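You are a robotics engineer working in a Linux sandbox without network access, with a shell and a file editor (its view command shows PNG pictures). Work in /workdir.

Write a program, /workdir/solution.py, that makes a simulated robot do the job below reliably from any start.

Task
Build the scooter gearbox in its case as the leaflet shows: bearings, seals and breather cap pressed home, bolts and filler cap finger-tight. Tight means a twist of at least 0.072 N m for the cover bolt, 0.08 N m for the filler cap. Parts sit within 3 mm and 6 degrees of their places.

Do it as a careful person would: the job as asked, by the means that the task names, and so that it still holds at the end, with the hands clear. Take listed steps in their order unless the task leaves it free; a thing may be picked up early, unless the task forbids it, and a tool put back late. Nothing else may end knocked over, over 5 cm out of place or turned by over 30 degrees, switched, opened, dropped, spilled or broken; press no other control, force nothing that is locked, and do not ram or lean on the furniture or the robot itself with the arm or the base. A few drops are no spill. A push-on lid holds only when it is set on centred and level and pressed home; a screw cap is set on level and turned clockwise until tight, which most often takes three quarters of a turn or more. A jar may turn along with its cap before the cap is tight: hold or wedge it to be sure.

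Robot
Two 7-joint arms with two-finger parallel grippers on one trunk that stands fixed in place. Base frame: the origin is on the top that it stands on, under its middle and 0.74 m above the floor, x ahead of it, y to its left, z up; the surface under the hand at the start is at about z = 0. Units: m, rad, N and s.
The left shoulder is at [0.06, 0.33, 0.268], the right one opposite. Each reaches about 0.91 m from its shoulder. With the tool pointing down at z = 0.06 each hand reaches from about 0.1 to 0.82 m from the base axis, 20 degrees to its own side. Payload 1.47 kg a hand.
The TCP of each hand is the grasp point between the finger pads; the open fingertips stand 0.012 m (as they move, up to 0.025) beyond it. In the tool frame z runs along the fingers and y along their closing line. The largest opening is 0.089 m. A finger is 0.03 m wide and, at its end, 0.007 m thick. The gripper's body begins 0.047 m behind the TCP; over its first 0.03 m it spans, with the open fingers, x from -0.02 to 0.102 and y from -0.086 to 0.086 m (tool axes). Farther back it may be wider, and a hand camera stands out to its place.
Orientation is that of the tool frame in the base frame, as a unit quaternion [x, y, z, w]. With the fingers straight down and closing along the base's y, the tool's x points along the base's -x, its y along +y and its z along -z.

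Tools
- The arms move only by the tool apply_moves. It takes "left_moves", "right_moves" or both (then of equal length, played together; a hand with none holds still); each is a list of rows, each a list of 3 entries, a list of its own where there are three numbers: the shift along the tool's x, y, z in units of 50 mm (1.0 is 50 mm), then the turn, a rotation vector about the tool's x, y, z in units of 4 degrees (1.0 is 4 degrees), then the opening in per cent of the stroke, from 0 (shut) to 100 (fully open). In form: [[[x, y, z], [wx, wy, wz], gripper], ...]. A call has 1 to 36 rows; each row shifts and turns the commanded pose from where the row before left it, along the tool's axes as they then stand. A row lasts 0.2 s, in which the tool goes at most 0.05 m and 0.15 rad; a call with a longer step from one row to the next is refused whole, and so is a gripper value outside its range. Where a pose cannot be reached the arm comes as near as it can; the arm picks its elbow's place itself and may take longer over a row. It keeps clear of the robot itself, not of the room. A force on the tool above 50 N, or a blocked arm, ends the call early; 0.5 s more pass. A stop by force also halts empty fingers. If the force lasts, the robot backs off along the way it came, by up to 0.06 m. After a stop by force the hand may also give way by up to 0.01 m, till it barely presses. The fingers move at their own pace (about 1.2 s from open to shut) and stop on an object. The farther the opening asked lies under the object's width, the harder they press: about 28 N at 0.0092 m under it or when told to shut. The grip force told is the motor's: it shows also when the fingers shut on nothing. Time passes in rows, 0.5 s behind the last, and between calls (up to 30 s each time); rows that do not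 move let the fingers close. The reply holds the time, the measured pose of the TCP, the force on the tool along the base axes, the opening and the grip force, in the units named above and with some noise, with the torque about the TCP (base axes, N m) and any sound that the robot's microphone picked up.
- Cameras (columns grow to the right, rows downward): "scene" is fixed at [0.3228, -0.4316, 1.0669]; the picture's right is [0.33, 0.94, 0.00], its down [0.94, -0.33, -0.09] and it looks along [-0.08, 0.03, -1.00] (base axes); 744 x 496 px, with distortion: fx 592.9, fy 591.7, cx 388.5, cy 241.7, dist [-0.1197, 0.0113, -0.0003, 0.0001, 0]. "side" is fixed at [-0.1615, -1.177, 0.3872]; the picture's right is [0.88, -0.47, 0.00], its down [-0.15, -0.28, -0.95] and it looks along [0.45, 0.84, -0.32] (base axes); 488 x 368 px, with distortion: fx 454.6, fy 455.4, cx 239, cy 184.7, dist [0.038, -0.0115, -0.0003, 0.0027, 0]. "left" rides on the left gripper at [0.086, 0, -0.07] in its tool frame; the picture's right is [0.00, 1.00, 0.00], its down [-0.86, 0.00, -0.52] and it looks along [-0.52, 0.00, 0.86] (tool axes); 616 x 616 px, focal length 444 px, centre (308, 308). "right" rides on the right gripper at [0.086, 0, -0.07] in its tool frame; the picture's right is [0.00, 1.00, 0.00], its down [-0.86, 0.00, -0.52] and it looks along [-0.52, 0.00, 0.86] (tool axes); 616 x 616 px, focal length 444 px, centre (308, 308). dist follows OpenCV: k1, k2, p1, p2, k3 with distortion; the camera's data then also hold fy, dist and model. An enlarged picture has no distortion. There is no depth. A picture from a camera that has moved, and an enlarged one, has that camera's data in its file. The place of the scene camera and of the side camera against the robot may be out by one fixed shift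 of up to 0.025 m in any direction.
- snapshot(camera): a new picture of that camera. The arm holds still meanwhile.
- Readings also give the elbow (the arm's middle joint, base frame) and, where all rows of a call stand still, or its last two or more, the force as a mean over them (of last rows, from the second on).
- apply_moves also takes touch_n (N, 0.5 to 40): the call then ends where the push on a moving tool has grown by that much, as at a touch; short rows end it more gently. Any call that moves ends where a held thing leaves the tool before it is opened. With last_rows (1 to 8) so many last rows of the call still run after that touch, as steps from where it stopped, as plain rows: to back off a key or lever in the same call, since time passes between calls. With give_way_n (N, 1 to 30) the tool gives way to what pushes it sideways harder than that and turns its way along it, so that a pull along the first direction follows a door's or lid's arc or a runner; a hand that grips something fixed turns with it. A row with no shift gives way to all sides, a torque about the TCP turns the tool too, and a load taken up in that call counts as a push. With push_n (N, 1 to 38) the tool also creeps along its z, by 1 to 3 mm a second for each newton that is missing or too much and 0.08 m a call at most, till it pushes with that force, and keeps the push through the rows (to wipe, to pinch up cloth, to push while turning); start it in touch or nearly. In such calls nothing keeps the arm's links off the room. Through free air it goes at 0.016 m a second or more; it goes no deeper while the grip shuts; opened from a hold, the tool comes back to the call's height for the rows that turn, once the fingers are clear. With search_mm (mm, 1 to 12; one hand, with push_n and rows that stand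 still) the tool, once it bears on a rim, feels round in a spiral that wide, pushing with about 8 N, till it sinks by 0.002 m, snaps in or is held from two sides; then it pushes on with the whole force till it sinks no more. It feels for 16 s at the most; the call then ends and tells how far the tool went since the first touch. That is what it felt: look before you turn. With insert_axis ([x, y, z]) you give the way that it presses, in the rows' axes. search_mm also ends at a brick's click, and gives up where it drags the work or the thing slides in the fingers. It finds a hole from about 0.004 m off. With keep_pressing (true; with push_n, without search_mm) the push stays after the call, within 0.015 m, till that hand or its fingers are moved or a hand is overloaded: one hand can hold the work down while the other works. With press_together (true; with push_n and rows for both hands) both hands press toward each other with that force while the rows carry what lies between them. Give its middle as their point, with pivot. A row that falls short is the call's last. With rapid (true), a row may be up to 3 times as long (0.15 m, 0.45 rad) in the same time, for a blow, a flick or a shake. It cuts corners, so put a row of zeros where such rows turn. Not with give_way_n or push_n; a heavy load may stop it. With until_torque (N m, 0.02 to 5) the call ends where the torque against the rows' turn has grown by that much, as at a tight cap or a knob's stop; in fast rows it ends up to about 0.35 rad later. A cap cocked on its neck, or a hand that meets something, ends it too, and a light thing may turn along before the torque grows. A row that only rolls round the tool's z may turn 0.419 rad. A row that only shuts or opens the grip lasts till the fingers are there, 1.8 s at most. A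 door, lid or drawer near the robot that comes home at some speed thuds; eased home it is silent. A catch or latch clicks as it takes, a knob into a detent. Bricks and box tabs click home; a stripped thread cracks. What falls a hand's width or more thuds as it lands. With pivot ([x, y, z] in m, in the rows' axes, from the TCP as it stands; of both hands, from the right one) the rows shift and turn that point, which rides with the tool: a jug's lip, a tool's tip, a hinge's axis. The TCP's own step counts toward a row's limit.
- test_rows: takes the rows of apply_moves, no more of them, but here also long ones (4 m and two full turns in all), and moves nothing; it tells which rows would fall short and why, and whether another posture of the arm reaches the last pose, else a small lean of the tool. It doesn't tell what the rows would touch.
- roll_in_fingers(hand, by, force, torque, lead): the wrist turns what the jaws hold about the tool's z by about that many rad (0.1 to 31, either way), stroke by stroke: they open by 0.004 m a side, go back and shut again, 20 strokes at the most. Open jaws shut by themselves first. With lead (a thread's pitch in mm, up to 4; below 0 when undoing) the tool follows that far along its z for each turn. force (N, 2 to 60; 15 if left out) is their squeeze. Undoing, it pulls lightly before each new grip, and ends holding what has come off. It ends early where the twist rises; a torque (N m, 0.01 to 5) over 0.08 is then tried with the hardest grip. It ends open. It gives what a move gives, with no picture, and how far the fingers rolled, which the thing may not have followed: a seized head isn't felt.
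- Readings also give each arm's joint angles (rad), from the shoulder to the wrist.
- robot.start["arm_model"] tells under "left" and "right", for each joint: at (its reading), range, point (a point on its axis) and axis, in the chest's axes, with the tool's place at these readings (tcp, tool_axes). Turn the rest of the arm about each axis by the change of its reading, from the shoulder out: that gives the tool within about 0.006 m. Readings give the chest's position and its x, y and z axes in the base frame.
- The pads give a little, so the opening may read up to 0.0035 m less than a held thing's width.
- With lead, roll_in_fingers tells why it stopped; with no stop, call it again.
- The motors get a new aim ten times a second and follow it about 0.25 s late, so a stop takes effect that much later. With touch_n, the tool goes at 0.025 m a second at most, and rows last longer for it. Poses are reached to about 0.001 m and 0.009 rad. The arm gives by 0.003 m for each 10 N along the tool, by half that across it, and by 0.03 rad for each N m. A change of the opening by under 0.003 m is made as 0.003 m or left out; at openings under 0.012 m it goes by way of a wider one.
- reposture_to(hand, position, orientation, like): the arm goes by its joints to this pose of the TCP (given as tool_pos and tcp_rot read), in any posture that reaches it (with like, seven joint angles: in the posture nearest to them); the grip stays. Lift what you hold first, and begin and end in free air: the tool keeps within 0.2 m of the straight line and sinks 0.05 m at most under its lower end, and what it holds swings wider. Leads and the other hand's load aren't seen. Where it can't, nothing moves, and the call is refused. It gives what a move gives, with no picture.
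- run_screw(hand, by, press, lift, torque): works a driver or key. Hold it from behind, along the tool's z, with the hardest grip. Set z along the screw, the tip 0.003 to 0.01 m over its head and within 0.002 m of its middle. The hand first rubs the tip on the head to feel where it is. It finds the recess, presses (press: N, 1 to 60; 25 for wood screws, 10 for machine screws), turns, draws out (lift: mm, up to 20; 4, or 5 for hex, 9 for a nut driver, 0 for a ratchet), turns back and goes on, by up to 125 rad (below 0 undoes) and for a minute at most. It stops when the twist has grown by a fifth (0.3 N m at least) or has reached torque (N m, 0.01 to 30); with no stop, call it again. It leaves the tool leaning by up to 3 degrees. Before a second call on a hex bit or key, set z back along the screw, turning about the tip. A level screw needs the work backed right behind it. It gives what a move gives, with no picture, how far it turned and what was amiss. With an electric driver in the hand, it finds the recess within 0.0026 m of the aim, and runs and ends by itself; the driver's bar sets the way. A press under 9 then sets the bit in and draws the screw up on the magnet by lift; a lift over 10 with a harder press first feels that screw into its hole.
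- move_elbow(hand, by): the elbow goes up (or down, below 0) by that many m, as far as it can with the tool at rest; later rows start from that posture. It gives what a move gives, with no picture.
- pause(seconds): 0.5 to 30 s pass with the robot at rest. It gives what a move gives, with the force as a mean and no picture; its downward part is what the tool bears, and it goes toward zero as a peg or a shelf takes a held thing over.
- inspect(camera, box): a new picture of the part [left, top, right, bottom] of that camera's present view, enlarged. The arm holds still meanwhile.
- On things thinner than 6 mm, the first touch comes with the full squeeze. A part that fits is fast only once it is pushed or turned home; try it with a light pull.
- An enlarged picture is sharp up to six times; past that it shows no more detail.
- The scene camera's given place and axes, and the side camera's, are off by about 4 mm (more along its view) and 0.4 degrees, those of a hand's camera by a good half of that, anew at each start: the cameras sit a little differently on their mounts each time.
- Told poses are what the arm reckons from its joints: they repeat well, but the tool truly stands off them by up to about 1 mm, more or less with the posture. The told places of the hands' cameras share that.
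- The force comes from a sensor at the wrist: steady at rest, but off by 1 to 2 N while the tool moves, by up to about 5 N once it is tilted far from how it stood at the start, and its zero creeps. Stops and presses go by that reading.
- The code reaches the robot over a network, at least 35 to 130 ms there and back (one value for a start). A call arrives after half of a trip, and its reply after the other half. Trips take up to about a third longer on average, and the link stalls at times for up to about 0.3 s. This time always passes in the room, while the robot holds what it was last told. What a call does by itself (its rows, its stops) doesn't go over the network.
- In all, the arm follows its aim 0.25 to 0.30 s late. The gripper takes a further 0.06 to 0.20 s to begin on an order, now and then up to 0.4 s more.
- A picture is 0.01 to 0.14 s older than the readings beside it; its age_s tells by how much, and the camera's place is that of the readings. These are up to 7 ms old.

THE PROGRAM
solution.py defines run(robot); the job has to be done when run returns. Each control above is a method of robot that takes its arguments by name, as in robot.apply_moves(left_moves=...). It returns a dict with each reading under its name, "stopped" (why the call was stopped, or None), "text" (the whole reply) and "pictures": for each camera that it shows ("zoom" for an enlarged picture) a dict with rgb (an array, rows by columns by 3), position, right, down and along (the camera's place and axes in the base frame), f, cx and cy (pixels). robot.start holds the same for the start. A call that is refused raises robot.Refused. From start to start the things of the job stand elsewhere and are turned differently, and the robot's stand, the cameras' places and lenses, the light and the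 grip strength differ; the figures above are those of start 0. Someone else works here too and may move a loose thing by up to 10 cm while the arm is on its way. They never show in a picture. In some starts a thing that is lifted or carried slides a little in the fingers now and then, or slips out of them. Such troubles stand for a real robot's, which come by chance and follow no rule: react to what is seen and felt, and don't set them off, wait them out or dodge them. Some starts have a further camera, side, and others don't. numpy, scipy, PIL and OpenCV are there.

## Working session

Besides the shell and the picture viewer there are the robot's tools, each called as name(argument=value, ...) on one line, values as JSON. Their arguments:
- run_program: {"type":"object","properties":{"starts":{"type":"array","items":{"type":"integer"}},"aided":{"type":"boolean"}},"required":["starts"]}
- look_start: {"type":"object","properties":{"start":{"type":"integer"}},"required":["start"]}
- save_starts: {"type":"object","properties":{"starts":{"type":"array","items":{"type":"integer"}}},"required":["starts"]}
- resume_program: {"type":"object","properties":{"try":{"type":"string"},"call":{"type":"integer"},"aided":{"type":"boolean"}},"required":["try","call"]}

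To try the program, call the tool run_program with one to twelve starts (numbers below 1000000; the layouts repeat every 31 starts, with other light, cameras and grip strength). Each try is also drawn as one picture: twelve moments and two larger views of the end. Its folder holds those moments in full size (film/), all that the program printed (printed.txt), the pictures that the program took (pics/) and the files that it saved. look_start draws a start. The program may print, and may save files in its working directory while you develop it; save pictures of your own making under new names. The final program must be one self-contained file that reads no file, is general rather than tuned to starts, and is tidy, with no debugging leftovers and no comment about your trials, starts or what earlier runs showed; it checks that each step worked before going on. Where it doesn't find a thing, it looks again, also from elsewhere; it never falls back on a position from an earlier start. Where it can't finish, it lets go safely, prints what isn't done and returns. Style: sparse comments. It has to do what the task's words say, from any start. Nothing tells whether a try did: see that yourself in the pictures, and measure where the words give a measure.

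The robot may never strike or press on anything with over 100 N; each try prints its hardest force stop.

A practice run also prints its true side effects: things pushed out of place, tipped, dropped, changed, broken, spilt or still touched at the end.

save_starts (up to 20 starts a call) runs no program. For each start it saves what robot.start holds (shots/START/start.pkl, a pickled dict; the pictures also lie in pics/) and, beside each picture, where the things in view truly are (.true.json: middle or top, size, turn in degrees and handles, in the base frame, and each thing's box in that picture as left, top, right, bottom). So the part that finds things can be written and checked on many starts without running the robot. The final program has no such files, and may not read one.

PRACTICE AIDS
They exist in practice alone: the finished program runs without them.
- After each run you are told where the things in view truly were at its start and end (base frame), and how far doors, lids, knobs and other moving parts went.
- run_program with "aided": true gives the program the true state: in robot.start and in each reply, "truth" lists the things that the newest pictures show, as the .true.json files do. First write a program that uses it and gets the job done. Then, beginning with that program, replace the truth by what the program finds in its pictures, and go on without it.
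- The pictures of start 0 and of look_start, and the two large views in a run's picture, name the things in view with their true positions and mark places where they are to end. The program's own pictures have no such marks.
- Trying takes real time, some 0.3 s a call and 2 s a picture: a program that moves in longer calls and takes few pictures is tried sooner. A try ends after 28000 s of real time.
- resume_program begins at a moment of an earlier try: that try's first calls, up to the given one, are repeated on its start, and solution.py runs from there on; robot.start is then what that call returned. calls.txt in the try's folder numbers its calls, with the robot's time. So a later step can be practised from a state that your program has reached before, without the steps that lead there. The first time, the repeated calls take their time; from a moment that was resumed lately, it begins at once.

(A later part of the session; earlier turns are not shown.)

```bash
cd /workdir && sed -n 1,340p src/f_job.py
```

```text
# The job

@dataclass(frozen=True)
class Grasp:
    """The fingertips go depth below the part's top and close on width, at a spot and in one of the turns.

    They come opened by play more than that, and the hand leans about the part's x axis.
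    """
    depth: float
    width: float
    turns: tuple = tuple(range(0, 360, 10))
    spot: tuple = (0.0, 0.0)
    play: float = 12.0
    lean: float = 0.0

    @property
    def opening(self):
        return self.width + self.play


@dataclass(frozen=True)
class Seat:
    """Where a part belongs: a spot on the case's plan and the height of its top.

    The hand comes turned by turn degrees against the case. On its way down the part passes gates: at each it may
    catch at the first height over its home and is through at the second. It is lowered to stop over its home, or
    until it bears with limit N. It is then let go, pressed with the fingers opened to press, or screwed with a lead.
    """
    kind: Kind
    spot: tuple
    height: float
    turn: float
    gates: tuple
    stop: float
    limit: float = 6.0
    press: float = None
    lead: float = None

    def takes(self, place, home):
        """Whether a part with that pose needs no more than its pressing or screwing."""
        proud = self.gates[-1][1] if self.lead or self.press is not None else 2
        return distance(place[:3, 3], home[:3, 3]) < 2.5 and place[2, 3] < home[2, 3] + proud + 0.5 and tilt_of(place) < 5 * DEG


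GRASPS = {
    LARGE_BEARING: Grasp(6.5, 39.6), MEDIUM_BEARING: Grasp(6, 34.6), SMALL_BEARING: Grasp(5.5, 31.6),
    OUTPUT_SHAFT: Grasp(28, 16.6), INPUT_SHAFT: Grasp(28, 14.7), COUNTERSHAFT: Grasp(10.5, 14.7),
    FINAL_GEAR: Grasp(8.5, 30), WASHER: Grasp(4.5, 26, (90, 270)), DOWEL: Grasp(12.5, 12),
    GASKET: Grasp(5, 6.3, (-4, 176), (-3.5, -49.3)), COVER: Grasp(-3.3, 36.2, (90, 270), INPUT, lean=7 * DEG),
    BOLT: Grasp(6.5, 13, tuple(range(30, 360, 60)), play=10),
    OUTPUT_SEAL: Grasp(5, 32), INPUT_SEAL: Grasp(5, 26), BREATHER: Grasp(9, 14.5),
    FILLER: Grasp(8, 24.5, tuple(range(0, 360, 20))),
}
SEATS = (
    Seat(SMALL_BEARING, INPUT, 25.7, 0, ((8, 5.5),), 4.3, press=0),
    Seat(MEDIUM_BEARING, COUNTER, 26.7, 180, ((8, 5),), 3.8, press=0),
    Seat(LARGE_BEARING, OUTPUT, 27.7, 180, ((8, 4.5),), 3.3, press=0),
    Seat(OUTPUT_SHAFT, OUTPUT, 112, 180, ((8, 2),), 0),
    Seat(INPUT_SHAFT, INPUT, 100, 0, ((8, 2),), 0),
    Seat(COUNTERSHAFT, COUNTER, 71, 180, ((14, 10.5), (8, 2)), 0),
    Seat(FINAL_GEAR, OUTPUT, 65, 180, ((69, 64.5), (20, 15), (3, 2.5)), -1),
    Seat(WASHER, COUNTER, 60, 180, ((13, 6),), 4),
    Seat(DOWEL, DOWEL_HOLES[0], 73.6, 285, ((8, 6.5),), 3, 13, press=0),
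    Seat(DOWEL, DOWEL_HOLES[1], 73.6, 105, ((8, 6.5),), 3, 13, press=0),
    Seat(GASKET, (0, 0), 65.3, 0, ((10, 7.5),), 5, 2),
    Seat(COVER, (0, 0), 71.1, 0, ((47, 41), (35, 29), (9, 1.8)), -1.5, 8),
    *(Seat(BOLT, hole, 82, turn, ((25, 20), (11, 10.5)), 6, 4, lead=1.25)
      for hole, turn in zip(BOLT_HOLES, (205, 230, 215, 265))),
    Seat(OUTPUT_SEAL, OUTPUT, 88.4, 180, ((32.6, 27), (5, 3.8)), 1.5, press=19.5),
    Seat(INPUT_SEAL, INPUT, 88.4, 180, ((20.6, 15), (5, 3.8)), 1.5, press=17.5),
    Seat(BREATHER, NIPPLE, 89.5, 270, ((8.3, 5.5),), 1, press=0),
    Seat(FILLER, FILLER_HOLE, 88.6, 180, ((7, 6.1),), 2.5, 4, lead=1.5),
)
PROBES = ((0, 0), (0.9, 0), (-0.9, 0), (0, 0.9), (0, -0.9), (1.8, 0), (-1.8, 0), (1.2, 1.5), (-1.2, -1.5),
          (1.2, -1.5), (-1.2, 1.5))
SLIDE = (1.5, 0.3, 3, 2.5 * DEG, 5 * DEG, 2 * DEG)
ODD_PLAY = 8.0
RACKED = (OUTPUT_SHAFT, INPUT_SHAFT, COUNTERSHAFT, WASHER, GASKET, BOLT)
PULLABLE = (LARGE_BEARING, OUTPUT_SEAL, INPUT_SEAL)
FLOOR = 24.0
FREE_SPOTS = tuple(product(range(80, 381, 30), (-700, -660, -620, -580)))
TIGHT = 0.12  # N m


def grasp_pose(kind, place, yaw, above=0.0):
    grasp = GRASPS[kind]
    tilt = tilt_of(place)
    lean = np.cross((0, 0, 1), place[:3, 2]) / np.sinc(tilt / np.pi) * (4 * DEG < tilt < 90 * DEG)
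    tips = pose(carry(place, (*grasp.spot, -grasp.depth)), lean - grasp.lean * place[:3, 0])
    return tips @ upright(0, 0, tip_reach(grasp.width) + above, yaw)


@cache
def odd_holds(kind):
    """Other ways to hold a part: a merit, the tool's pose in the part's frame, the width, and the pose when set down.

    It is set down upright if the hold allows, or so nearly that it rights itself, or else on its side.
    """
    tip, holds, rests = tip_reach(GRASPS[kind].width), [], []
    axis = np.linspace((0, 0, -0.1), (0, 0, 0.1 - kind.height), 4 * kind.height)
    pad = np.array([(x, 0, tip - back) for x in range(-16, 17, 2) for back in range(-1, 36)])
    for tilt in (0, *(8, -8, 16, -16) * (kind not in RACKED), *(90, -90) * (kind.height > 1.5 * kind.radius)):
        tilted = pose(turn=(0, tilt * DEG, 0)) @ pose((0, 0, kind.height / 2))
        floor = (STAND_TOP - kind.raised if kind in RACKED and not tilt else -0.5 - 3 * (abs(tilt) > 45)) - kind.height
        rests.append((abs(tilt) / 8, pose((0, 0, -kind.height - lowest_of(kind, tilted))) @ tilted, floor))
    stations = np.arange(2, kind.height - 1, max(2, kind.height / 9))
    for lean, side, bite, station in product(range(-150, 151, 10), (-12, -9, 0, 9, 12), (1, 2.5, 4, 6, 9), stations):
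        tool = pose((0, 0, -station), (0, np.pi - lean * DEG, 0)) @ pose((side, 0, bite - tip))
        x, _, z = carry(tool, pad).T
        width = 2 * np.sqrt(np.max(girth(kind.profile, z) ** 2 - x ** 2, initial=0))
        x, _, z = carry(inverse(tool), axis).T
        covered = np.sum((abs(x) < 14) & (abs(z - tip + 15) < 14.3) & (2 * girth(kind.profile, axis[:, 2]) > width - 2)) / 4
        if covered < 3.5 or width > 60 or z.min() < tip - 60:
            continue
        costs = [(cost + 3 * (np.pi - tilt_of(rest @ tool)) ** 2, rest) for cost, rest, floor in rests
                 if (rest @ tool)[2, 2] < -0.45 and carry(rest @ tool, hull(round(width)))[:, 2].min() > floor]
        if costs:
            cost, rest = min(costs, key=FIRST)
            merit = min(covered, 10) / 2 + min(bite, 4) / 2 - abs(side) / 10 - station / 30 - cost
            holds.append((merit, tool, width, rest))
    return holds


def rolling_poses(kind, place, yaw):
    """The tool's poses before and after rolling a ring from its face onto its rim, and from there over."""
    x, y, table = place[:3, 3] - (0, 0, kind.height)
    tip = tip_reach(GRASPS[kind].width)
    return [[upright(x, y, table + height, yaw, pitch * DEG) @ pose((side, 0, bite - tip)) for pitch, height in ends]
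            for side, bite, *ends in ((11.5, 2, (-64, kind.height / 2), (23, kind.radius)),
                                      (0, 4, (-28, kind.radius), (24, 0.6 * kind.radius + 0.4 * kind.height)))]


def nearest_turn(kind, place, yaw):
    """The yaw nearest to the given one at which the fingers suit a part."""
    if kind.period:
        yaw += min(wrap(yaw_of(place) + np.array(GRASPS[kind].turns) * DEG - yaw), key=abs)
    return yaw


def leeway(kind, across, along, tilt):
    return across, across, along, tilt, tilt, 0.05 if kind.period else 1e-3


class Fitter:
    def __init__(self, robot):
        self.hand = Hand(robot, "right")
        self.bench = Bench(self.hand)
        self.kind = None
        self.origin = None
        self.held = None
        self.seen = None
        self.clearness = 0.0
        self.free = None
        self.home = None
        self.missed = []

    # Taking a part

    def at_seat(self, seat, turn):
        """The hand's pose at a seat; a part that fits only one way is held with that turn."""
        home = self.bench.case @ level(*seat.spot, seat.height - CASE.top)
        return grasp_pose(seat.kind, home, yaw_of(home) + (turn if seat.kind.period > np.pi else seat.turn * DEG))

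    def promise(self, tool, opening, discs, enough):
        """The room for the open fingers on their way to a pose; less if they missed the part with such a grip."""
        gap = min(enough, *(room(drawn_back(tool, by), opening, discs) for by in (0, 20)))
        return gap - sum(np.interp(apart(tool, other, 15), (0, 7, 25), (8, 5, 0)) for other in self.missed)

    def best_grip(self, seat, place):
        """The best usual grip: its promise, the tool's pose, and a posture in which the wrist need not flip with it."""
        kind, grasp, discs = seat.kind, GRASPS[seat.kind], self.bench.obstacles(place)
        start, end = grasp_pose(kind, place, 0), self.at_seat(seat, 0)
        flipped = cramped(start) or cramped(end) and distance(start[:3, 3], SHOULDER) < FLIPPED_REACH
        grips = []
        for turn in np.array(grasp.turns) * DEG:
            tool = grasp_pose(kind, place, yaw_of(place) + turn)
            wrists = [wrist_angle(tool, flipped), wrist_angle(self.at_seat(seat, turn), flipped or cramped(end))]
            promise = self.promise(tool, grasp.opening, discs, 15)
            grips.append((promise - abs(wrists[0] - wrists[1]) - 100 * np.maximum(np.abs(wrists) - 2.5, 0).sum(), promise, tool))
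        _, promise, tool = max(grips, key=FIRST)
        return promise - 100 * (tilt_of(place) > 35 * DEG), tool, flipped

    def odd_grip(self, kind, place):
        """The best other grip: its merit and promise, the poses of part and tool, the width, and the pose when set down."""
        discs, grips, best = self.bench.obstacles(place), [], (-100, -300)
        discs = discs[np.linalg.norm(discs[:, :2] - place[:2, 3], axis=1) < discs[:, 2] + 300]
        spins = [level(0, 0, 0, turn * DEG + np.arctan2(place[2, 1], place[2, 0])) for turn in range(0, 360, 10)]
        for spin, (merit, hold, width, rest) in product(spins, odd_holds(kind)):
            tool = place @ spin @ hold
            if tool[2, 2] < -0.45 and abs(tool[2, 1]) < 0.6:
                grips.append((merit - 2 * (1 + tool[2, 2]) - 4 * abs(tool[2, 1]), tool, width, rest @ spin.T))
        for merit, tool, width, rest in sorted(grips, key=FIRST, reverse=True):
            if merit + 12 > best[0] and merit - strain(tool) + 12 > best[0]:
                promise = self.promise(tool, width + ODD_PLAY, discs, 6)
                best = max(best, (merit - strain(tool) + 2 * promise, promise, place, tool, width, rest), key=FIRST)
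        return best

    def look_closely(self, kind, place):
        """The pose of a loose part as seen from just above it."""
        view = self.hand.view_of(carry(place, ((0, 0, 0), (0, 0, -kind.height))), kind.radius + 14)
        found, share = measure(view, kind, place, 14, leeway(kind, 2, 0.1, 0.004))
        for guess in (levelled(place), place) if self.hand.left_at is not None else ():
            other, better = measure(view, kind, at_rest(kind, guess), 14, leeway(kind, 2, 2, 0.05))
            found, share = (at_rest(kind, other), better) if better > 1.1 * share else (at_rest(kind, found), share)
        dbg("look", kind.name, found[:3, 3] - place[:3, 3], found[2, 3] - kind.top, tilt_of(found) / DEG, share)
        if share < 0.4:
            raise Trouble(f"the {kind.name} is no longer where it was")
        return found

    def hover(self, kind, tool, flipped, opening):
        """Brings the open hand to above a pose."""
        self.hand.asked = opening
        self.bench.go_over(drawn_back(tool, GRASPS[kind].depth + (45 if kind.radius < 50 else 110)), flipped)

    def pick(self, seat, known):
        """Takes a part with its usual grip; one that does not lie well for that is set right instead."""
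        hand, kind, grasp = self.hand, seat.kind, GRASPS[seat.kind]
        self.bench.forget(known)
        self.bench.tried.append((kind, known[:3, 3]))
        if self.missed:
            hand.left_at = known[:3, 3]
        if kind is WASHER and self.origin:
            known = known @ level(0, 0, 0, yaw_of(self.origin[0]) - yaw_of(known))
        promise, tool, flipped = self.best_grip(seat, known)
        dbg("usual", promise, tilt_of(known) / DEG)
        if kind.profile and (promise < (-4 if hand.left_at is None else 1.5) or len(self.missed) > 3):
            ways = [known] + [other_way_up(kind, known)] * (kind is DOWEL)
            _, other, *grip = max((self.odd_grip(kind, way) for way in ways), key=FIRST)
            dbg("odd", other, grip and (grip[1][:3, 2], grip[2], tilt_of(grip[3]) / DEG))
            if other > promise or other > 0:
                self.set_right(kind, *grip)
                raise Trouble(f"the {kind.name} had to be set right")
        if promise < -80:
            raise GiveUp(f"the {kind.name} lies where the fingers cannot take it")
        self.missed.append(tool)
        self.hover(kind, tool, flipped, grasp.opening)
        place = self.look_closely(kind, known)
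        yaw = nearest_turn(kind, place, yaw_of(tool))
        self.origin = self.origin or (place, yaw)
        self.close_on(kind, grasp_pose(kind, place, yaw), grasp.width, max(2.5, grasp.depth - kind.height + 1))
        self.learn_hold(kind, place)
        self.lift()

    def close_on(self, kind, tool, width, slack):
        hand = self.hand
        if not hand.line(drawn_back(tool, abs(GRASPS[kind].depth) + 12), step=15, touch_n=5):
            hand.line(tool, step=3, rest=1, touch_n=5)
        if hand.xyz[2] > tool[2, 3] + slack:
            raise Trouble(f"the fingers met something beside the {kind.name}")
        hand.grip(0)
        dbg("grip", hand.opening, hand.xyz - tool[:3, 3], hand.force)
        if not width - 2.5 < hand.opening < width + slack:
            raise Trouble(f"the fingers missed the {kind.name}")
        self.kind = kind

    def lift(self):
        self.hand.holds = self.hand.opening
        self.hand.shift(z=25, step=5)
        self.missed.clear()

    def learn_hold(self, kind, place):
        """Measures the gripped part while it still rests, so that its height is known."""
        hand = self.hand
        view = hand.view_of(carry(place, kind.edges[:, :3]), 8)
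        doubt = 0.01 if hand.left_at is None or abs(lowest_of(kind, place)) < 0.1 else 1
        resting, self.clearness = fit([view], kind.edges, place, leeway(kind, 2, doubt, 0.02), (2, 1, 0.5, 0.25))
        seen, share = fit([view], kind.edges, resting, leeway(kind, 1, 1, 0.02))
        self.held, self.seen = inverse(hand.pose) @ resting, inverse(hand.pose) @ seen
        dbg("ref", (inverse(hand.pose) @ place)[:3, 3], self.held[:3, 3], self.seen[:3, 3], self.seen[:2, 2] / DEG, self.clearness, share)
        if self.clearness < 0.25:
            raise Trouble(f"the fingers have no proper hold of the {kind.name}")

    def check_hold(self):
        """Measures how the part has shifted in the fingers."""
        if self.seen is None:
            return
        hand, kind = self.hand, self.kind
        expected = hand.pose @ self.seen
        view = hand.view_of(carry(expected, kind.edges[:, :3]), 8)
        reaches = (4, 2, 1, 0.5, 0.25) if kind.radius > 50 else (1, 0.5, 0.25)
        place, share = fit([view], kind.edges, expected, leeway(kind, 1, 1, 0.02), reaches)
        if share < 0.85 * self.clearness:
            guesses = search_about(view, kind, expected, hand.pose @ pose((0, 0, 21)), SLIDE)
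            other, better = max((fit([view], kind.edges, guess, leeway(kind, 1, 1, 0.04)) for guess in guesses),
                                key=SECOND)
            dbg("wide", share, better)
            if better > 1.15 * share:
                place, share = other, better
        seen = inverse(hand.pose) @ place
        shift = (seen - self.seen)[:3, 3]
        sight = (self.seen[:3, 3] - LENS) / np.linalg.norm(self.seen[:3, 3] - LENS)
        dbg("hold", self.held[:3, 3], shift, np.cross(shift, sight)[1], seen[:2, 2] / DEG, share)
        if share < 0.45 * self.clearness:
            raise Trouble(f"the {kind.name} sits badly in the fingers")
        if kind.radius < 50 and abs(np.cross(shift, sight)[1]) < 0.35:
            # Distance from the lens is the least sure, so it is kept unless the part has moved across the picture.
            shift -= sight * (shift @ sight)
            seen[:3, 3] = self.seen[:3, 3] + shift
        self.held = pose(self.held[:3, 3] + shift, turn_of(seen)) if kind.radius < 50 else seen
        self.seen = seen

    # Setting it in

    def locate(self, seat):
        """Measures the case anew, by its uppermost layer and from where the hand now is; gives a part's pose when home."""
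        kind, height = self.bench.layer
        place, view = self.bench.case @ level(0, 0, height - CASE.top), self.hand.view()
        fits = [fit([view], kind.edges, place @ level(x, y, 0), (1, 1, 0.5, 0.002, 0.002, 0.003), (1.5, 0.7, 0.35))
                for x, y in product((0, -2.5, 2.5, -5, 5), repeat=2)]
        found, share = max(fits, key=lambda entry: entry[1] - 0.025 * apart(entry[0], place, 0))
        dbg("locate", found[:3, 3] - place[:3, 3], (yaw_of(found) - yaw_of(place)) / DEG, share)
        return (found if share > 0.22 else place) @ level(*seat.spot, seat.height - height)

    def holding_at(self, home, yaw, above=0.0):
        """The tool pose that holds the part level over its home; a round part is turned so that the hand has yaw."""
        if self.kind.period < np.pi:
            home = level(*home[:3, 3], yaw - yaw_of(inverse(self.held)))
        return pose((0, 0, above)) @ home @ inverse(self.held)

    def over(self, home):
        """How far the held part is above its home."""
        return (self.hand.pose @ self.held)[2, 3] - home[2, 3]

    def take_to(self, place, yaw, above):
        tool = self.holding_at(place, yaw)
        flipped = cramped(tool) or self.hand.flipped and abs(wrist_angle(tool, True)) < 2.7
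        self.bench.carry_to(pose((0, 0, above)) @ tool, flipped, self.kind, self.held)

    def bring(self, seat, yaw):
        """Brings the held part to just short of its seat and measures both; gives the part's pose when home."""
        hand = self.hand
        self.take_to(self.home, yaw, max(seat.gates[0][0], CASE.top + self.kind.height - seat.height) + 16)
        self.check_hold()
        if tilt_of(self.held) < 175 * DEG - GRASPS[self.kind].lean:
            raise Trouble(f"the {self.kind.name} hangs askew in the fingers")
        if hand.line(self.holding_at(self.locate(seat), yaw, seat.gates[0][0] + 5), step=15, rest=1, touch_n=6):
            raise Trouble(f"the {self.kind.name} met something above its seat")
        self.check_hold()
        return self.locate(seat)
```

```bash
cd /workdir && sed -n 341,700p src/f_job.py; cat src/g_run.py
```

```text
    def line_up(self, tool):
        """Goes to a pose just short of a gate and makes sure that the part's foot is centred there."""
        hand, foot = self.hand, carry(self.held, (0, 0, -self.kind.height))
        aim = tool
        for _ in range(4):
            if hand.line(aim, step=3, touch_n=6):
                break
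            miss = carry(hand.pose, foot) - carry(tool, foot)
            dbg("lined", miss)
            if np.hypot(*miss[:2]) < 0.4:
                break
            aim = pose(miss * (-0.5, -0.5, 0)) @ aim
            hand.shift(z=3)

    def feed(self, home, stop, limit):
        """Lowers the part in small steps, giving way sideways, until it is down to stop over its home or it bears."""
        hand, free = self.hand, self.free
        for _ in range(int(self.over(home) - stop) + 8):
            push = hand.force - free
            if self.over(home) < stop + 0.4 or push[2] > limit:
                break
            hand.shift(*0.2 * push[:2] * (np.hypot(*push[:2]) > 1), -1.3)
        dbg("fed", self.over(home), hand.force - free)

    def enter(self, home, yaw, gates, stop, limit, sweep=1.0):
        """Takes the part down through the gates, feeling round for each one at which it catches."""
        hand = self.hand
        self.free = hand.force
        for number, (mouth, through) in enumerate(gates):
            for tried, (x, y) in enumerate(PROBES):
                if tried or not number:
                    shift = sweep * level(0, 0, 0, yaw)[:3, :2] @ (x, y)
                    self.line_up(self.holding_at(pose(shift) @ home, yaw, mouth + 2))
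                elif self.over(home) > mouth + 4:
                    hand.shift(z=mouth + 2 - self.over(home), step=2, touch_n=4)
                self.feed(home, through - 1.2 if number + 1 < len(gates) else stop, limit)
                if self.over(home) < through:
                    break
                hand.ease()
                hand.shift(z=max(mouth + 5 - self.over(home), 3), step=2)
                self.check_hold()
            else:
                raise Trouble(f"the {self.kind.name} does not go into its seat")

    def let_go(self, play):
        hand = self.hand
        hand.ease()
        hand.grip(hand.opening + play)
        hand.shift(z=abs(GRASPS[self.kind].depth) + 10, step=5)

    def press(self, seat, home, yaw):
        """Presses a part home with the fingertips."""
        hand = self.hand
        tool = upright(*home[:3, 3] + (0, 0, tip_reach(seat.press)), yaw)
        hand.grip(seat.press)
        if hand.tips > home[2, 3] + 30:
            hand.line(pose((0, 0, 20)) @ tool, step=10, touch_n=4)
        hand.line(pose((0, 0, -2)) @ tool, step=1.5, touch_n=4)
        dbg("touch", hand.tips - home[2, 3])
        for force in (15, 28, 38, 46, 49):
            if hand.snapped or force > 40 and hand.tips < home[2, 3] + 0.7:
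                break
            hand.bear_down(force)
            dbg("press", hand.tips - home[2, 3], hand.force, hand.snapped)
        proud = hand.tips - home[2, 3]
        hand.ease()
        hand.shift(z=10, step=5)
        if not hand.snapped and proud > (2 if seat.kind is DOWEL else 1.2):
            raise Trouble(f"the {seat.kind.name} stands proud of its seat")

    def sight(self, kind, home, above):
        """The pose of a part that stands about so far above its home, and the share of its edges that show."""
        view = self.hand.view_of(carry(pose((0, 0, above)) @ home, kind.edges[:, :3]), 8)
        guesses = [pose((0, 0, above + step)) @ home for step in (0, -2, 2, 4)]
        if 0 < kind.period < np.pi:
            guesses = [best_turn(view, kind.edges, guess, kind.period)[1] for guess in guesses]
        place, share = max((fit([view], kind.edges, guess, leeway(kind, 0.5, 1, 0.01), (1.5, 0.7, 0.3)) for guess in guesses),
                           key=SECOND)
        dbg("sight", kind.name, (place - home)[:3, 3], place[:2, 2] / DEG, share)
        return place, share

    def screw(self, seat, home, above):
        """Runs a part that stands so far above its home down its thread and tightens it."""
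        hand, kind, stopped = self.hand, seat.kind, False
        hand.ease()
        for _ in range(9):
            if not hand.holds:
                hand.grip(GRASPS[kind].width + 8)
                place, share = self.sight(kind, home, above)
                if share < 0.3:
                    raise Trouble(f"the {kind.name} does not show in its hole")
                above = place[2, 3] - home[2, 3]
                yaw = yaw_of(hand.pose) + 60 * DEG * (hand.reading("joint angles")[6] > -1.8)
                hand.line(grasp_pose(kind, place, nearest_turn(kind, place, yaw)), step=3)
                if stopped and self.tighten():
                    hand.shift(z=GRASPS[kind].depth + 10, step=5)
                    return
            rolled, stopped = hand.roll(13, seat.lead)
            above = max(above - seat.lead * rolled / (2 * np.pi), 0)
        raise Trouble(f"the {kind.name} does not come tight")

    def tighten(self):
        """Turns the part in small steps until it holds a steady twist."""
        hand, opening = self.hand, self.hand.opening
        twists, zero = [], hand.twist
        hand.grip(0)
        while len(twists) < 20 and not (len(twists) > 2 and min(twists[-3:]) > TIGHT):
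            hand.line(hand.aim @ pose(turn=(0, 0, 1.5 * DEG)))
            twists.append(hand.twist - zero)
        dbg("twists", zero, np.array(twists), hand.opening)
        hand.grip(opening)
        return min(twists[-3:]) > TIGHT

    def confirm(self, seat, home):
        kind = seat.kind
        self.hand.rise_to(seat.height + (70 if kind.radius < 50 else 120), step=15)
        place, share = self.sight(kind, home, 0)
        proud = seat.press is None and place[2, 3] > home[2, 3] + (3.5 if seat.lead else 2)
        if share < 0.35 or proud or tilt_of(place) > 4.5 * DEG:
            raise Trouble(f"the {kind.name} does not sit in its place")

    # Starting over

    def set_down(self, place, yaw):
        """Lowers the held part onto the table or into its stand and lets go of it."""
        hand = self.hand
        try:
            self.check_hold()
            self.enter(place, yaw, ((18, 5),), -1, 4, 1.5)
        except Trouble:
            if not hand.holds:
                raise
            hand.line(self.holding_at(place, yaw, -2), step=1.5, touch_n=3)
        down = self.over(place) < 6
        self.let_go(6)
        if down:
            self.bench.loose.append((self.kind, place))
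            hand.left_at = None

    def resting_place(self, rest):
        """A place and a yaw of the hand for setting down the held part, which will have the pose rest there."""
        kind, discs = self.kind, self.bench.obstacles(self.bench.case)
        stands = tilt_of(rest) < 45 * DEG
        if stands and kind in RACKED:
            places = [self.origin[0] if self.origin else level(*self.bench.last_seen[kind])]
        else:
            places = [level(*spot, kind.height) for spot in FREE_SPOTS]
            places.sort(key=lambda place: -leeway_of(kind, place, discs[discs[:, 3] > 0]))

        def merit(option):
            tool = self.holding_at(*option)
            wrist_out = distance(wrist_of(tool), SHOULDER) - distance(tool[:3, 3], SHOULDER)
            top_out = (tool @ self.held @ rest)[:2, 2] @ (tool[:2, 3] - SHOULDER[:2]) / distance(tool[:3, 3], SHOULDER)
            return min(room(tool, self.hand.opening + 6, discs[discs[:, 3] > 0]), 15) - strain(tool) + wrist_out / 100 + 5 * top_out

        return max(product(places[:6], np.arange(0, 360, 15) * DEG), key=merit)

    def set_right(self, kind, place, tool, width, rest):
        """Takes a part that lies badly with an odd grip and sets it down where and as it can be taken better."""
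        hand = self.hand
        self.missed.append(tool)
        self.hover(kind, tool, cramped(tool), width + ODD_PLAY)
        self.close_on(kind, tool, width, 4.6)
        self.held, self.seen = inverse(hand.pose) @ place @ inverse(rest), None
        self.held[1, 3] = 0
        self.lift()
        place, yaw = self.resting_place(rest)
        tool = self.holding_at(place, yaw)
        dbg("rest", place[:3, 3], yaw / DEG, tilt_of(rest) / DEG, tool[:3, 2])
        self.bench.go_over(pose((0, 0, 45)) @ tool, cramped(tool), 260)
        self.set_down(place, yaw)
        if tilt_of(rest) > 45 * DEG:
            self.bench.forget(place)
            hand.left_at = place[:3, 3]

    def comes_out(self, seat, yaw):
        """Tries a ring in its seat with a light pull; if it comes, the hand holds it."""
        hand, kind, grasp = self.hand, seat.kind, GRASPS[seat.kind]
        hand.grip(grasp.width + 4)
        with suppress(Trouble):
            short = max(grasp.depth + FLOOR - seat.height - 1.5, 0)
            self.close_on(kind, grasp_pose(kind, self.home, yaw, short), grasp.width, 2.5)
            self.learn_hold(kind, self.home)
            hand.holds = hand.opening
            if not hand.shift(z=12, step=1.5, touch_n=6):
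                return True
        self.let_go(3)
        return False

    def turn_over(self, kind):
        """Sets the held ring down where there is room and rolls it over onto its other face."""
        hand, width, discs = self.hand, GRASPS[kind].width, self.bench.obstacles(self.bench.case)
        discs = discs[discs[:, 3] > 0]

        def merit(option):
            tools = [tool for ends in rolling_poses(kind, *option) for tool in ends]
            gaps = [room(tool @ pose((0, 0, -back)), width + 6, discs) for tool in tools for back in (0, 100)]
            return min(*gaps, leeway_of(kind, option[0], discs) - 15, 20) - 3 * max(map(strain, tools))

        place, yaw = max(product([level(*spot, kind.height) for spot in FREE_SPOTS], np.arange(0, 360, 20) * DEG), key=merit)
        dbg("turn over", place[:3, 3], yaw / DEG, merit((place, yaw)))
        self.origin = place, yaw
        hand.rise_to(self.bench.built_up + kind.height + 35, step=5)
        self.take_to(place, yaw, 30)
        self.set_down(place, yaw)
        self.bench.forget(place)
        hand.left_at = place[:3, 3]
        hand.grip(width + 6)
        hand.through([pose((0, 0, 35)) @ tool for tool in (hand.aim, rolling_poses(kind, place, yaw)[0][0])])
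        for start, end in rolling_poses(kind, self.look_closely(kind, place), yaw):
            hand.line(pose((0, 0, 4)) @ start, step=6, touch_n=4)
            hand.line(start, step=1.5, touch_n=3)
            hand.grip(0)
            dbg("rolling", hand.opening, hand.xyz - start[:3, 3], hand.force)
            if abs(hand.opening - width) > 2.5:
                break
            hand.through([pose((0, 0, 12)) @ tool for tool in (start, end)])
            hand.line(pose((0, 0, -2)) @ end, step=1.5, touch_n=2)
            hand.ease()
            dbg("rolled", hand.opening, hand.xyz - end[:3, 3], hand.force)
            hand.grip(width + 4)

    def back_off(self):
        """Puts back what the hand still holds and takes the open hand away."""
        hand = self.hand
        with suppress(Trouble):
            if hand.holds and self.seen is not None:
                hand.ease()
                hand.rise_to(self.bench.built_up + self.kind.height + 30, step=5)
                self.take_to(*self.origin, 30)
                self.set_down(*self.origin)
        with suppress(Trouble):
            if hand.holds:
                hand.line(at_height(hand.aim, 30), step=5, touch_n=4)
        hand.holds = 0.0
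        with suppress(Trouble):
            hand.ease()
            if not hand.asked:
                hand.grip(min(hand.opening + 6, STROKE))
            hand.line(drawn_back(hand.aim, 30), step=5)

    def revisit(self, seat):
        """The pose of a part that left the fingers at its seat, if it is still there."""
        kind, mouth = seat.kind, seat.gates[0][0]
        tool = self.at_seat(seat, 0)
        self.hover(kind, pose((0, 0, mouth)) @ tool, cramped(tool), GRASPS[kind].opening)
        self.home = self.locate(seat)
        view = self.hand.view_of(carry(self.home, ((0, 0, 0), (0, 0, mouth))), kind.radius + 12)
        guesses = [pose((0, 0, z)) @ self.home for z in np.arange(0, mouth + 4, 4)]
        place, share = max((measure(view, kind, guess, 6, leeway(kind, 2, 2, 0.05)) for guess in guesses),
                           key=SECOND)
        dbg("revisit", (place - self.home)[:3, 3], place[:2, 2] / DEG, share, view.tinted(replace(kind, probes=kind.probes[:1]), place))
        if share < 0.5 or view.tinted(replace(kind, probes=kind.probes[:1]), place) < 0.3:
            return None
        if kind.profile and distance(place[:3, 3], self.home[:3, 3]) > 2.5:
            score, leaning = self.bench.examine(kind, kind.middle(place)[:2], 80, 20)
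            return at_rest(kind, leaning) if score > SURE else place
        return place

    def find(self, seat):
        """Where the part is: at its seat if it left the fingers there, where it has fallen, or where it was seen."""
        place, left_at = None, self.hand.left_at
        if left_at is not None and distance(left_at, self.home[:3, 3]) < 30 + np.hypot(*GRASPS[seat.kind].spot):
            place = self.revisit(seat)
        if left_at is not None and place is None:
            place = self.bench.hunt(seat.kind, left_at)
        return self.bench.where(seat.kind) if place is None else place

    def attempt(self, seat):
        hand, kind = self.hand, seat.kind
        place, yaw = self.find(seat), yaw_of(self.at_seat(seat, 0))
        dbg("found", kind.middle(place), tilt_of(place) / DEG)
        if seat.takes(place, self.home):
            self.hover(kind, grasp_pose(kind, place, yaw), cramped(self.at_seat(seat, 0)), GRASPS[kind].opening)
        else:
            self.pick(seat, place)
            self.home = self.bring(seat, yaw)
            hand.snapped = False
            self.enter(self.home, yaw, seat.gates, seat.stop, seat.limit)
            place = hand.pose @ self.held
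            if not seat.lead:
                self.let_go(3 if seat.height < CASE.top and seat.press is not None else 6)
        if seat.lead:
            self.screw(seat, self.home, (place - self.home)[2, 3])
        elif seat.press is not None:
            self.press(seat, self.home, yaw)
            if kind in PULLABLE and not hand.snapped and self.comes_out(seat, yaw):
                self.turn_over(kind)
                raise Trouble(f"the {kind.name} did not hold and has been turned over")
            if kind is not DOWEL and not hand.snapped:
                print(f"The {kind.name} is down in its seat, but was not heard to snap in.")
        self.confirm(seat, self.home)

    def install(self, seat):
        hand, bench, kind = self.hand, self.bench, seat.kind
        self.home = bench.case @ level(*seat.spot, seat.height - CASE.top)
        self.origin, self.missed, hand.left_at, hand.snapped = None, [], None, False
        for _ in range(10):
            try:
                self.attempt(seat)
                break
            except (Trouble, hand.robot.Refused) as trouble:
                dbg("TROUBLE", trouble)
                print(f"{trouble}; starting over")
                self.back_off()
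        else:
            raise GiveUp(f"the {kind.name} could not be fitted")
        bench.wanted[kind] -= 1
        bench.fitted.append((kind, self.home))
        bench.built_up = max(bench.built_up, seat.height)
        if kind.period > np.pi:
            bench.layer = (kind, seat.height)

    def prepare(self):
        for shift in (0, 30, -30):
            self.bench = Bench(self.hand)
            with suppress(Trouble):
                self.bench.survey(shift)
                self.bench.calibrate()
                return self.bench.note_stands()
        raise GiveUp("the case could not be measured")


def run(robot):
    fitter, spare = Fitter(robot), Hand(robot, "left")
    remaining = list(SEATS)
    try:
        spare.rise_to(390)
        spare.line(upright(320, 170, 400, -20 * DEG))
        fitter.prepare()
        while remaining:
            fitter.install(remaining[0])
            remaining.pop(0)
    except (GiveUp, Trouble, robot.Refused) as trouble:
        print(f"Stopped: {trouble}. Not fitted: {', '.join(seat.kind.name for seat in remaining)}.")
        with suppress(robot.Refused):
            fitter.back_off()
    else:
        print("The gearbox is assembled.")
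    with suppress(Trouble, robot.Refused):
        fitter.hand.rise_to(240)
```

```bash
cd /workdir && cat dev/seat.sh; cat dev/show.sh; W=220 bash dev/seat.sh 053_start766 1 | head -90
```

```text
#!/bin/bash
# seat.sh run seat [pattern]: notes of one seat, each with the last call number
f=$(ls -d /workdir/runs/$1*|head -1)/log.txt
awk -v s=$2 '/^[0-9]+ /{n=$1} /##### /{on=($2==s)} on{ if ($0 ~ /^ /) print n $0; else print }' $f | grep -E "${3:-^[0-9]+   |STOP|reach|heard|roll_i}" | sed -E 's/ w=\[ *-?0\. +-?0\. +-?0\. *\]//; s/apply_ //; s/ +/ /g; s/stopped in row/row/; s/ \(right hand\)//; s/\[ /[/g' | cut -c1-${W:-200}
#!/bin/bash
# show.sh run [from-call] [to-call]: condensed log
f=$(ls -d /workdir/runs/$1*|head -1)/log.txt
awk -v a=${2:-0} -v b=${3:-99999} '/^[0-9]+ /{n=$1} n>=a && n<=b' $f | grep -v -E '^[0-9]+ (inspec|snapsh|repost ->.*o=[0-9./]*$)' | sed -E 's/ w=\[-?0\. +-?0\. +-?0\. *\]//; s/ w=\[ *-?0\. +-?0\. +-?0\. *\]//; s/apply_ //; s/ +/ /g; s/stopped in row/row/; s/ \(right hand\)//' | cut -c1-${W:-220}
89 ##### 1 medium bearing
89 found [164.26 -683.21 5.5 ] 0.00
89 usual 15 0.00
93 look medium bearing [0.04 1.26 -0.02] -0.02 0.24 0.98
96 grip 34.30 [-0.2 -0.27 -0.31] [0. -0.3 0.4]
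97 ref [-0.32 -0.07 18.02] [-0.08 -0. 18.02] [0.06 -0. 17.87] [0.14 -0.12] 0.98 0.98
98 carry [31. 31. 31. 31. 31. 78. 78. 78. 78. 78. 78. 78.] -14.48
100 hold [-0.08 -0. 18.02] [0.01 0. -0.01] 0.00 [0.16 -0.12] 1.00
101 locate [-0.46 -0.28 0.06] -0.12 0.70
103 hold [-0.08 0. 18.02] [0.01 0. -0. ] -0.01 [0.13 -0.11] 1.00
104 locate [-0.24 -0.48 0.46] -0.13 0.74
105 lined [-0.07 0.05 0.43]
109 fed 6.73 [-3.1 0.8 6.7]
112 hold [-0.08 0.01 18.02] [-0.04 0.01 -0.03] 0.05 [-0.21 0.04] 1.00
113 lined [-0.09 -0.28 0.17]
117 fed 6.77 [-2.9 -0.2 6.7]
120 hold [-0.11 0.01 17.98] [-0.03 0.01 -0.07] 0.07 [-0.13 0.24] 1.00
121 lined [0.67 -0.35 -0.18]
123 lined [-0.27 0.79 0.12]
125 lined [0.23 -0.11 0.32]
130 fed 6.02 [-3.8 2.5 9.3]
133 wide 0.52 1.00
133 hold [-0.16 0.03 17.94] [-0.5 0.05 -0.09] 0.42 [-6.71 1.3 ] 1.00
134 lined [-0.18 -0.1 0. ]
140 fed 5.10 [-1. 3.2 8.8]
143 hold [-0.66 0.08 17.85] [-0.31 0.02 -0.05] 0.26 [-10.52 1.55] 1.00
144 lined [-0.17 -0.44 0.06]
146 lined [-0.03 -0.08 -0.25]
150 fed 7.25 [-3.8 1.5 9.3]
153 hold [-0.84 0.09 17.67] [-0.2 0.02 0.05] 0.11 [-10.95 1.88] 1.00
154 lined [0.24 0.3 -0.53]
157 fed 7.58 [-1.7 0.1 6.3]
160 hold [-0.92 0.12 17.6 ] [-0.08 -0. 0.08] -0.01 [-10.04 1.81] 1.00
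161 lined [-0.76 0.45 -0.71]
163 lined [-0.5 0.29 -0.3 ]
165 lined [-0.2 0.19 -1.4 ]
168 fed 7.79 [-1.1 1.6 6.2]
171 hold [-0.92 0.11 17.6 ] [-0.09 -0. 0.06] 0.02 [-10.31 1.77] 1.00
172 lined [-1. 0.5 -0.75]
174 lined [0. -0.2 -0.55]
177 fed 7.65 [-1.5 1.2 6.5]
180 hold [-0.93 0.11 17.58] [-0.08 0. 0.08] 0.00 [-10.28 1.74] 0.99
181 lined [-0.81 0.3 -0.75]
183 lined [-0.95 0.26 -1.35]
185 lined [0.39 0.6 -0.85]
187 lined [-1.11 0.4 -0.95]
193 fed 7.75 [-3.4 2.3 10.2]
196 hold [-0.93 0.11 17.58] [-0.11 0. 0.07] 0.03 [-10.73 1.8 ] 0.99
197 lined [0.11 -0.17 0.48]
201 fed 7.88 [-3. 1.8 9.4]
204 hold [-0.96 0.11 17.56] [-0.07 -0. 0.07] -0.00 [-10.44 1.76] 0.99
205 lined [-0.04 0.35 0.27]
210 fed 7.57 [-0.8 1.3 10.3]
213 hold [-0.96 0.11 17.56] [-0.15 -0.03 -0.1 ] 0.18 [-11.22 1.26] 1.00
213 TROUBLE the medium bearing does not go into its seat
214 carry [77. 77. 77. 78. 78. 78. 78. 78. 78. 78. 78. 78.] 1.02
216 hold [-1.09 0.08 17.43] [-0.03 -0.01 0.03] 0.00 [-11.22 1.26] 0.98
217 lined [-0.2 0.57 0.85]
219 lined [-0.27 0.42 1.34]
221 lined [-0.1 -0.23 1.25]
238 fed -0.16 [-0.2 1.9 6.1]
242 found [164.3 -681.93 5.48] 0.24
242 usual 15 0.24
246 look medium bearing [-2.49 -0.8 -0.13] -0.15 0.21 0.98
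249 grip 0.00 [-0.1 0.13 0.02] [0.1 -0.2 -0.1]
249 TROUBLE the fingers missed the medium bearing
281 missing [] [1.01 1. 1.07]
281 found [97.11 -635.45 5.5 ] 0.00
281 usual 15.00 0.00
285 look medium bearing [0.07 -0.7 0. ] 0.00 0.00 0.96
288 grip 34.30 [0.32 -0.04 -0.23] [0.4 -0.6 0.3]
289 ref [0.23 0.16 18.1 ] [0.06 0.02 18.1 ] [0.16 0.02 17.99] [0.21 0.14] 0.99 0.99
290 carry [31. 31. 31. 31. 31. 78. 78. 78. 78. 78. 78. 78.] -15.04
292 hold [0.06 0.02 18.1 ] [0.04 0. -0.04] 0.00 [0.21 0.13] 0.99
293 locate [-0.2 -0.16 -0.07] -0.03 0.69
295 hold [0.06 0.02 18.09] [0.04 0. -0.03] -0.00 [0.17 0.13] 0.99
296 locate [-0.4 -0.57 0.26] -0.02 0.73
297 lined [0.22 0.47 -0.15]
299 lined [-0.88 0.27 0.25]
301 lined [0.36 -0.67 -0.15]
303 lined [0.22 0.77 -0.15]
311 fed 3.65 [0.4 -0.2 -0.1]
315 r11 d=[0. 0.2 15.8] w=[0.1 -0.2 0. ] g=0.0 touch_n=4 -> t=376 p=[289.8 -422.7 52.1] yaw=90.0 tilt=[0. 0.2] F=[0.3 -0.5 0.4] T=[0.08 0.03 -0.01] o=0.0/20 STOP row 11: touch
315 touch 0.95
317 press 0.75 [-3.8 0. 13.6] False
318 r3 d=[-0. 0.5 3.9] g=0.0 -> t=379 p=[289.4 -422.8 50.9] yaw=90.0 tilt=[0.2 0. ] F=[-6.1 2.9 22.5] T=[0.15 0.2 -0.01] o=0.0/22 || heard: snap
319 press -0.25 [-7.9 3.4 27.9] True
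323 sight medium bearing [0.13 0.27 -0.26] [-0.02 -0.03] 1.00
```

```bash
cd /workdir && W=220 bash dev/seat.sh 053_start768 2 | head -70
```

```text
128 ##### 2 large bearing
128 found [86.59 -672.35 6. ] 0.00
128 usual 15 0.00
134 look large bearing [1.4 -2.21 0. ] 0.00 0.13 0.94
137 grip 39.10 [-0.5 -0.15 0.47] [0. 0.5 0.2]
138 ref [-0.47 -0.21 18. ] [-0.7 0.02 17.98] [-0.39 0.01 17.65] [-0.02 -0.09] 0.97 0.98
139 carry [31. 31. 31. 31. 31. 31. 78. 78. 78. 78. 78.] -15.85
141 hold [-0.7 0.02 17.98] [0.06 0. -0.04] -0.01 [-0.06 -0.08] 1.00
142 locate [0.26 0.08 0.33] -0.09 0.81
144 hold [-0.69 0.03 17.99] [0.04 0. -0.04] -0.00 [-0.05 -0.07] 0.98
145 locate [0.4 -0.19 0.54] -0.03 0.80
146 lined [0.17 0.51 0.4 ]
148 lined [0.27 0.11 0.7 ]
153 fed 6.40 [-3.6 2.7 8.9]
156 hold [-0.69 0.03 17.99] [0.08 0.03 -0.18] 0.07 [-0.12 0.35] 0.98
157 lined [-0.13 0.26 0.75]
163 fed 5.15 [-3. -0.5 7.5]
166 wide 0.47 0.99
166 hold [-0.74 0.05 17.94] [0.75 0.1 -0.23] -0.37 [8.51 1.98] 0.99
167 lined [-0.32 0.28 0.2 ]
169 lined [0.02 0.12 0.39]
173 fed 6.70 [-1.7 1.9 6.1]
176 hold [0. 0.15 17.71] [-0.15 -0.01 -0.06] 0.15 [6.93 1.79] 0.96
177 lined [-0.04 0.24 0.61]
184 fed 4.70 [-1.7 2. 9.8]
187 hold [-0.1 0.14 17.61] [-0.05 -0. 0.03] 0.01 [6.94 1.75] 0.96
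188 lined [-0.54 0.37 0.33]
190 lined [-0.44 0.27 0.53]
192 lined [-0.68 0.52 0.42]
194 lined [-0.73 -0.04 0.42]
201 fed 7.62 [-2.3 1.2 7.3]
204 hold [-0.11 0.13 17.6 ] [0.01 0.01 -0.01] 0.00 [7.21 1.88] 0.97
205 lined [-1.42 1.21 0.12]
207 lined [-0.08 0.41 -0.36]
209 lined [-0.08 0.41 -0.36]
211 lined [-0.68 -0.39 0.24]
220 fed 4.94 [-3.2 -0.2 9.4]
223 hold [-0.11 0.15 17.6 ] [0.39 0. -0.07] -0.23 [11.19 1.99] 0.97
224 lined [-1.03 1.36 -0.2 ]
226 lined [-1.13 0.04 0.09]
228 lined [-0.43 0.24 -0.31]
230 lined [-0.23 0.24 -0.11]
234 fed 6.59 [-3.2 3.1 8.2]
237 hold [0.05 0.15 17.76] [-0. 0. -0.45] 0.32 [7.99 1.88] 0.97
238 lined [-0.79 -0.79 -0.15]
240 lined [0.51 -0.69 0.35]
242 lined [0.31 0.76 0.33]
244 lined [-0.19 0.16 0.33]
248 fed 7.33 [-1.2 0.7 7.1]
251 hold [-0.18 0.16 17.53] [0.25 -0.01 -0.27] 0.01 [8.33 1.79] 0.97
252 lined [-0.85 -0.53 0.35]
254 lined [0.35 -0.63 0.45]
256 lined [0.09 0.71 0.65]
258 lined [0.15 0.27 0.55]
262 fed 7.45 [-2.7 1.3 7.2]
265 hold [-0.19 0.15 17.52] [0.27 0. -0.28] 0.01 [8.31 1.81] 0.96
266 lined [-0.95 -0.53 0.36]
268 lined [0.15 -0.44 0.46]
270 lined [-0.61 -0.49 0.45]
272 lined [-0.21 -0.39 -0.35]
279 fed 7.45 [-2.2 1.2 7.4]
282 hold [-0.19 0.15 17.52] [0.3 0.01 -0.29] -0.01 [8.76 1.9 ] 0.97
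283 lined [-1.03 -0. -0.13]
285 lined [-0.63 -0. 0.47]
287 lined [-0.83 -0.1 0.17]
289 lined [-0.33 -0.3 0.37]
296 fed 7.08 [-1.5 1.6 7. ]
299 hold [-0.19 0.16 17.52] [0.29 -0.02 -0.36] 0.05 [8.43 1.71] 0.97
299 TROUBLE the large bearing does not go into its seat
301 carry [76. 78. 78. 78. 78. 78. 78. 78. 78. 78. 78.] 1.00
```

```bash
cd /workdir && cat > dev/entry.py <<'EOF'
import sys, glob, re
import numpy as np
for d in sorted(glob.glob(f'/workdir/runs/{sys.argv[1]}*')):
    seat=None; out={}
    for l in open(d+'/log.txt'):
        s=l.strip()
        if s.startswith('#####'):
            seat=int(s.split()[1]); out[seat]=[]
        elif seat is not None and s.startswith('fed'):
            out[seat].append(s.split()[1])
    print(d[-3:], ' | '.join(f"{k}:{','.join(v)}" for k,v in out.items() if k in eval(sys.argv[2])))
EOF
python dev/entry.py 053 "range(0,8)"; python dev/entry.py 053 "range(8,20)"
```

```text
766 0:4.10 | 1:6.73,6.77,6.02,5.10,7.25,7.58,7.79,7.65,7.75,7.88,7.57,-0.16,3.65 | 2:3.07 | 3:0.04 | 4:0.24 | 5:9.57,0.37 | 6:63.57,14.07,-0.03 | 7:3.22
767 0:4.32 | 1:3.89 | 2:6.92,2.96 | 3:0.26 | 4:-0.03 | 5:9.14,-0.16 | 6:63.47,14.07,-0.03 | 7:3.62
768 0:3.70 | 1:3.55 | 2:6.40,5.15,6.70,4.70,7.62,4.94,6.59,7.33,7.45,7.45,7.08,-0.53,3.31 | 3:0.16 | 4:0.11 | 5:9.58,-0.02 | 6:61.59,13.49,-0.01 | 7:3.81
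769 0:4.39 | 1:3.91 | 2:2.40 | 3:-0.10 | 4:0.34 | 5:8.67,-0.13 | 6:62.58,13.28,-0.02 | 7:2.78
770 0:4.16 | 1:3.18 | 2:6.84,3.57 | 3:0.11 | 4:0.42 | 5:9.29,0.09 | 6:63.28,13.28,0.28 | 7:3.81
771 0:4.48 | 1:3.73 | 2:3.12 | 3:-0.15 | 4:0.15 | 5:7.96,0.47 | 6:62.76,13.96,0.26 | 7:3.22
772 0:4.69 | 1:3.64 | 2:3.32 | 3:-0.03 | 4:0.46 | 5:9.12,0.32 | 6:63.43,13.33,0.43 | 7:3.47
773 0:0.10,3.90 | 1:3.53 | 2:2.61 | 3:0.19 | 4:0.29 | 5:8.93,0.23 | 6:63.14,13.24,0.24 | 7:3.08
775 0:4.24 | 1:3.10 | 2:2.98 | 3:0.22 | 4:0.32 | 5:9.51,0.21 | 6:63.14,13.84,0.24 | 7:3.15
776 0:4.26 | 1:3.44 | 2:3.70 | 3:0.40 | 4:-0.34 | 5:8.97,0.27 | 6:63.42,12.02,0.22 | 7:2.93
777 0:3.20 | 1:6.39,3.94 | 2:3.36 | 3:0.09 | 4:0.31 | 5:7.94,0.24 | 6:62.93,13.23,0.33 | 7:4.34
778 0:4.05 | 1:3.72 | 2:2.73 | 3:0.45 | 4:-0.43 | 5:8.83,0.23 | 6:63.44,13.84,-0.06 | 7:4.12
766 8:3.34 | 9:3.37 | 10:4.64 | 11:38.95,27.45,0.59 | 12:18.36,8.46 | 13:18.08,8.48 | 14:18.35,8.15 | 15:18.42,8.42 | 16:25.47,1.47 | 17:14.12,1.62 | 18:1.03 | 19:4.63
767 8:3.38 | 9:2.66 | 10:5.02 | 11:39.57,27.78,0.51 | 12:16.20,0.70,17.78,8.08 | 13:18.80,7.90 | 14:18.61,8.61 | 15:18.68,8.18 | 16:25.87,1.57 | 17:13.96,1.36 | 18:1.24 | 19:4.24
768 8:4.88 | 9:4.78 | 10:4.20 | 11:39.65,27.15,0.36 | 12:17.34,8.24 | 13:19.15,7.85 | 14:19.16,8.16 | 15:18.38,8.18 | 16:25.67,2.87 | 17:14.15,3.25 | 18:1.22 | 19:3.58
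769 8:3.75 | 9:3.65 | 10:5.03 | 11:39.52,28.02,0.44 | 12:18.56,8.16 | 13:16.95,7.45 | 14:17.59,8.19 | 15:18.30,7.90 | 16:25.57,0.87 | 17:12.73,3.53 | 18:0.98 | 19:4.86
770 8:3.48 | 9:2.99 | 10:4.64 | 11:39.29,27.39,0.94 | 12:19.13,8.43 | 13:18.78,7.88 | 14:18.29,8.39 | 15:18.18,7.99 | 16:25.96,1.36 | 17:14.13,1.63 | 18:1.26 | 19:4.93
771 8:3.30 | 9:5.47 | 10:4.22 | 11:39.14,27.74,1.48 | 12:18.91,8.31 | 13:18.02,8.11 | 14:19.09,8.29 | 15:18.60,8.60 | 16:26.01,1.61 | 17:13.87,1.87 | 18:1.34 | 19:4.55
772 8:3.46 | 9:4.06 | 10:4.79 | 11:40.05,27.36,0.35 | 12:19.15,8.65 | 13:18.98,7.48 | 14:18.30,8.70 | 15:18.74,7.94 | 16:25.95,1.85 | 17:14.12,1.12 | 18:1.26 | 19:4.80
773 8:3.21 | 9:3.56 | 10:4.58 | 11:39.04,27.56,0.45 | 12:18.76,8.26 | 13:17.93,8.53 | 14:18.82,8.22 | 15:18.52,8.12 | 16:25.87,1.57 | 17:13.99,1.39 | 18:1.24 | 19:4.70
775 8:5.50 | 9:4.28 | 10:5.39 | 11:40.14,27.63,0.73 | 12:19.10,8.30 | 13:18.94,7.04 | 14:18.40,7.70 | 15:17.93,7.93 | 16:25.14,1.84 | 17:13.38,1.38 | 18:1.11 | 19:4.97
776 8:4.25 | 9:3.69 | 10:4.47 | 11:40.16,27.96,0.59 | 12:18.62,8.22 | 13:18.37,7.87 | 14:18.22,8.12 | 15:18.35,7.85 | 16:24.71,1.81 | 17:14.10,1.70 | 18:1.39 | 19:4.54
777 8:4.73 | 9:5.30 | 10:4.89 | 11:39.06,27.67,0.61 | 12:18.08,8.28 | 13:18.27,7.97 | 14:18.69,8.09 | 15:18.03,7.83 | 16:25.51,1.41 | 17:13.87,1.37 | 18:1.30 | 19:4.96
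778 8:5.08 | 9:4.93 | 10:5.20 | 11:39.61,27.51,0.59 | 12:18.76,7.86 | 13:18.46,7.76 | 14:17.80,8.29 | 15:18.37,8.17 | 16:26.01,1.81 | 17:13.67,1.27 | 18:1.06 | 19:4.50
```

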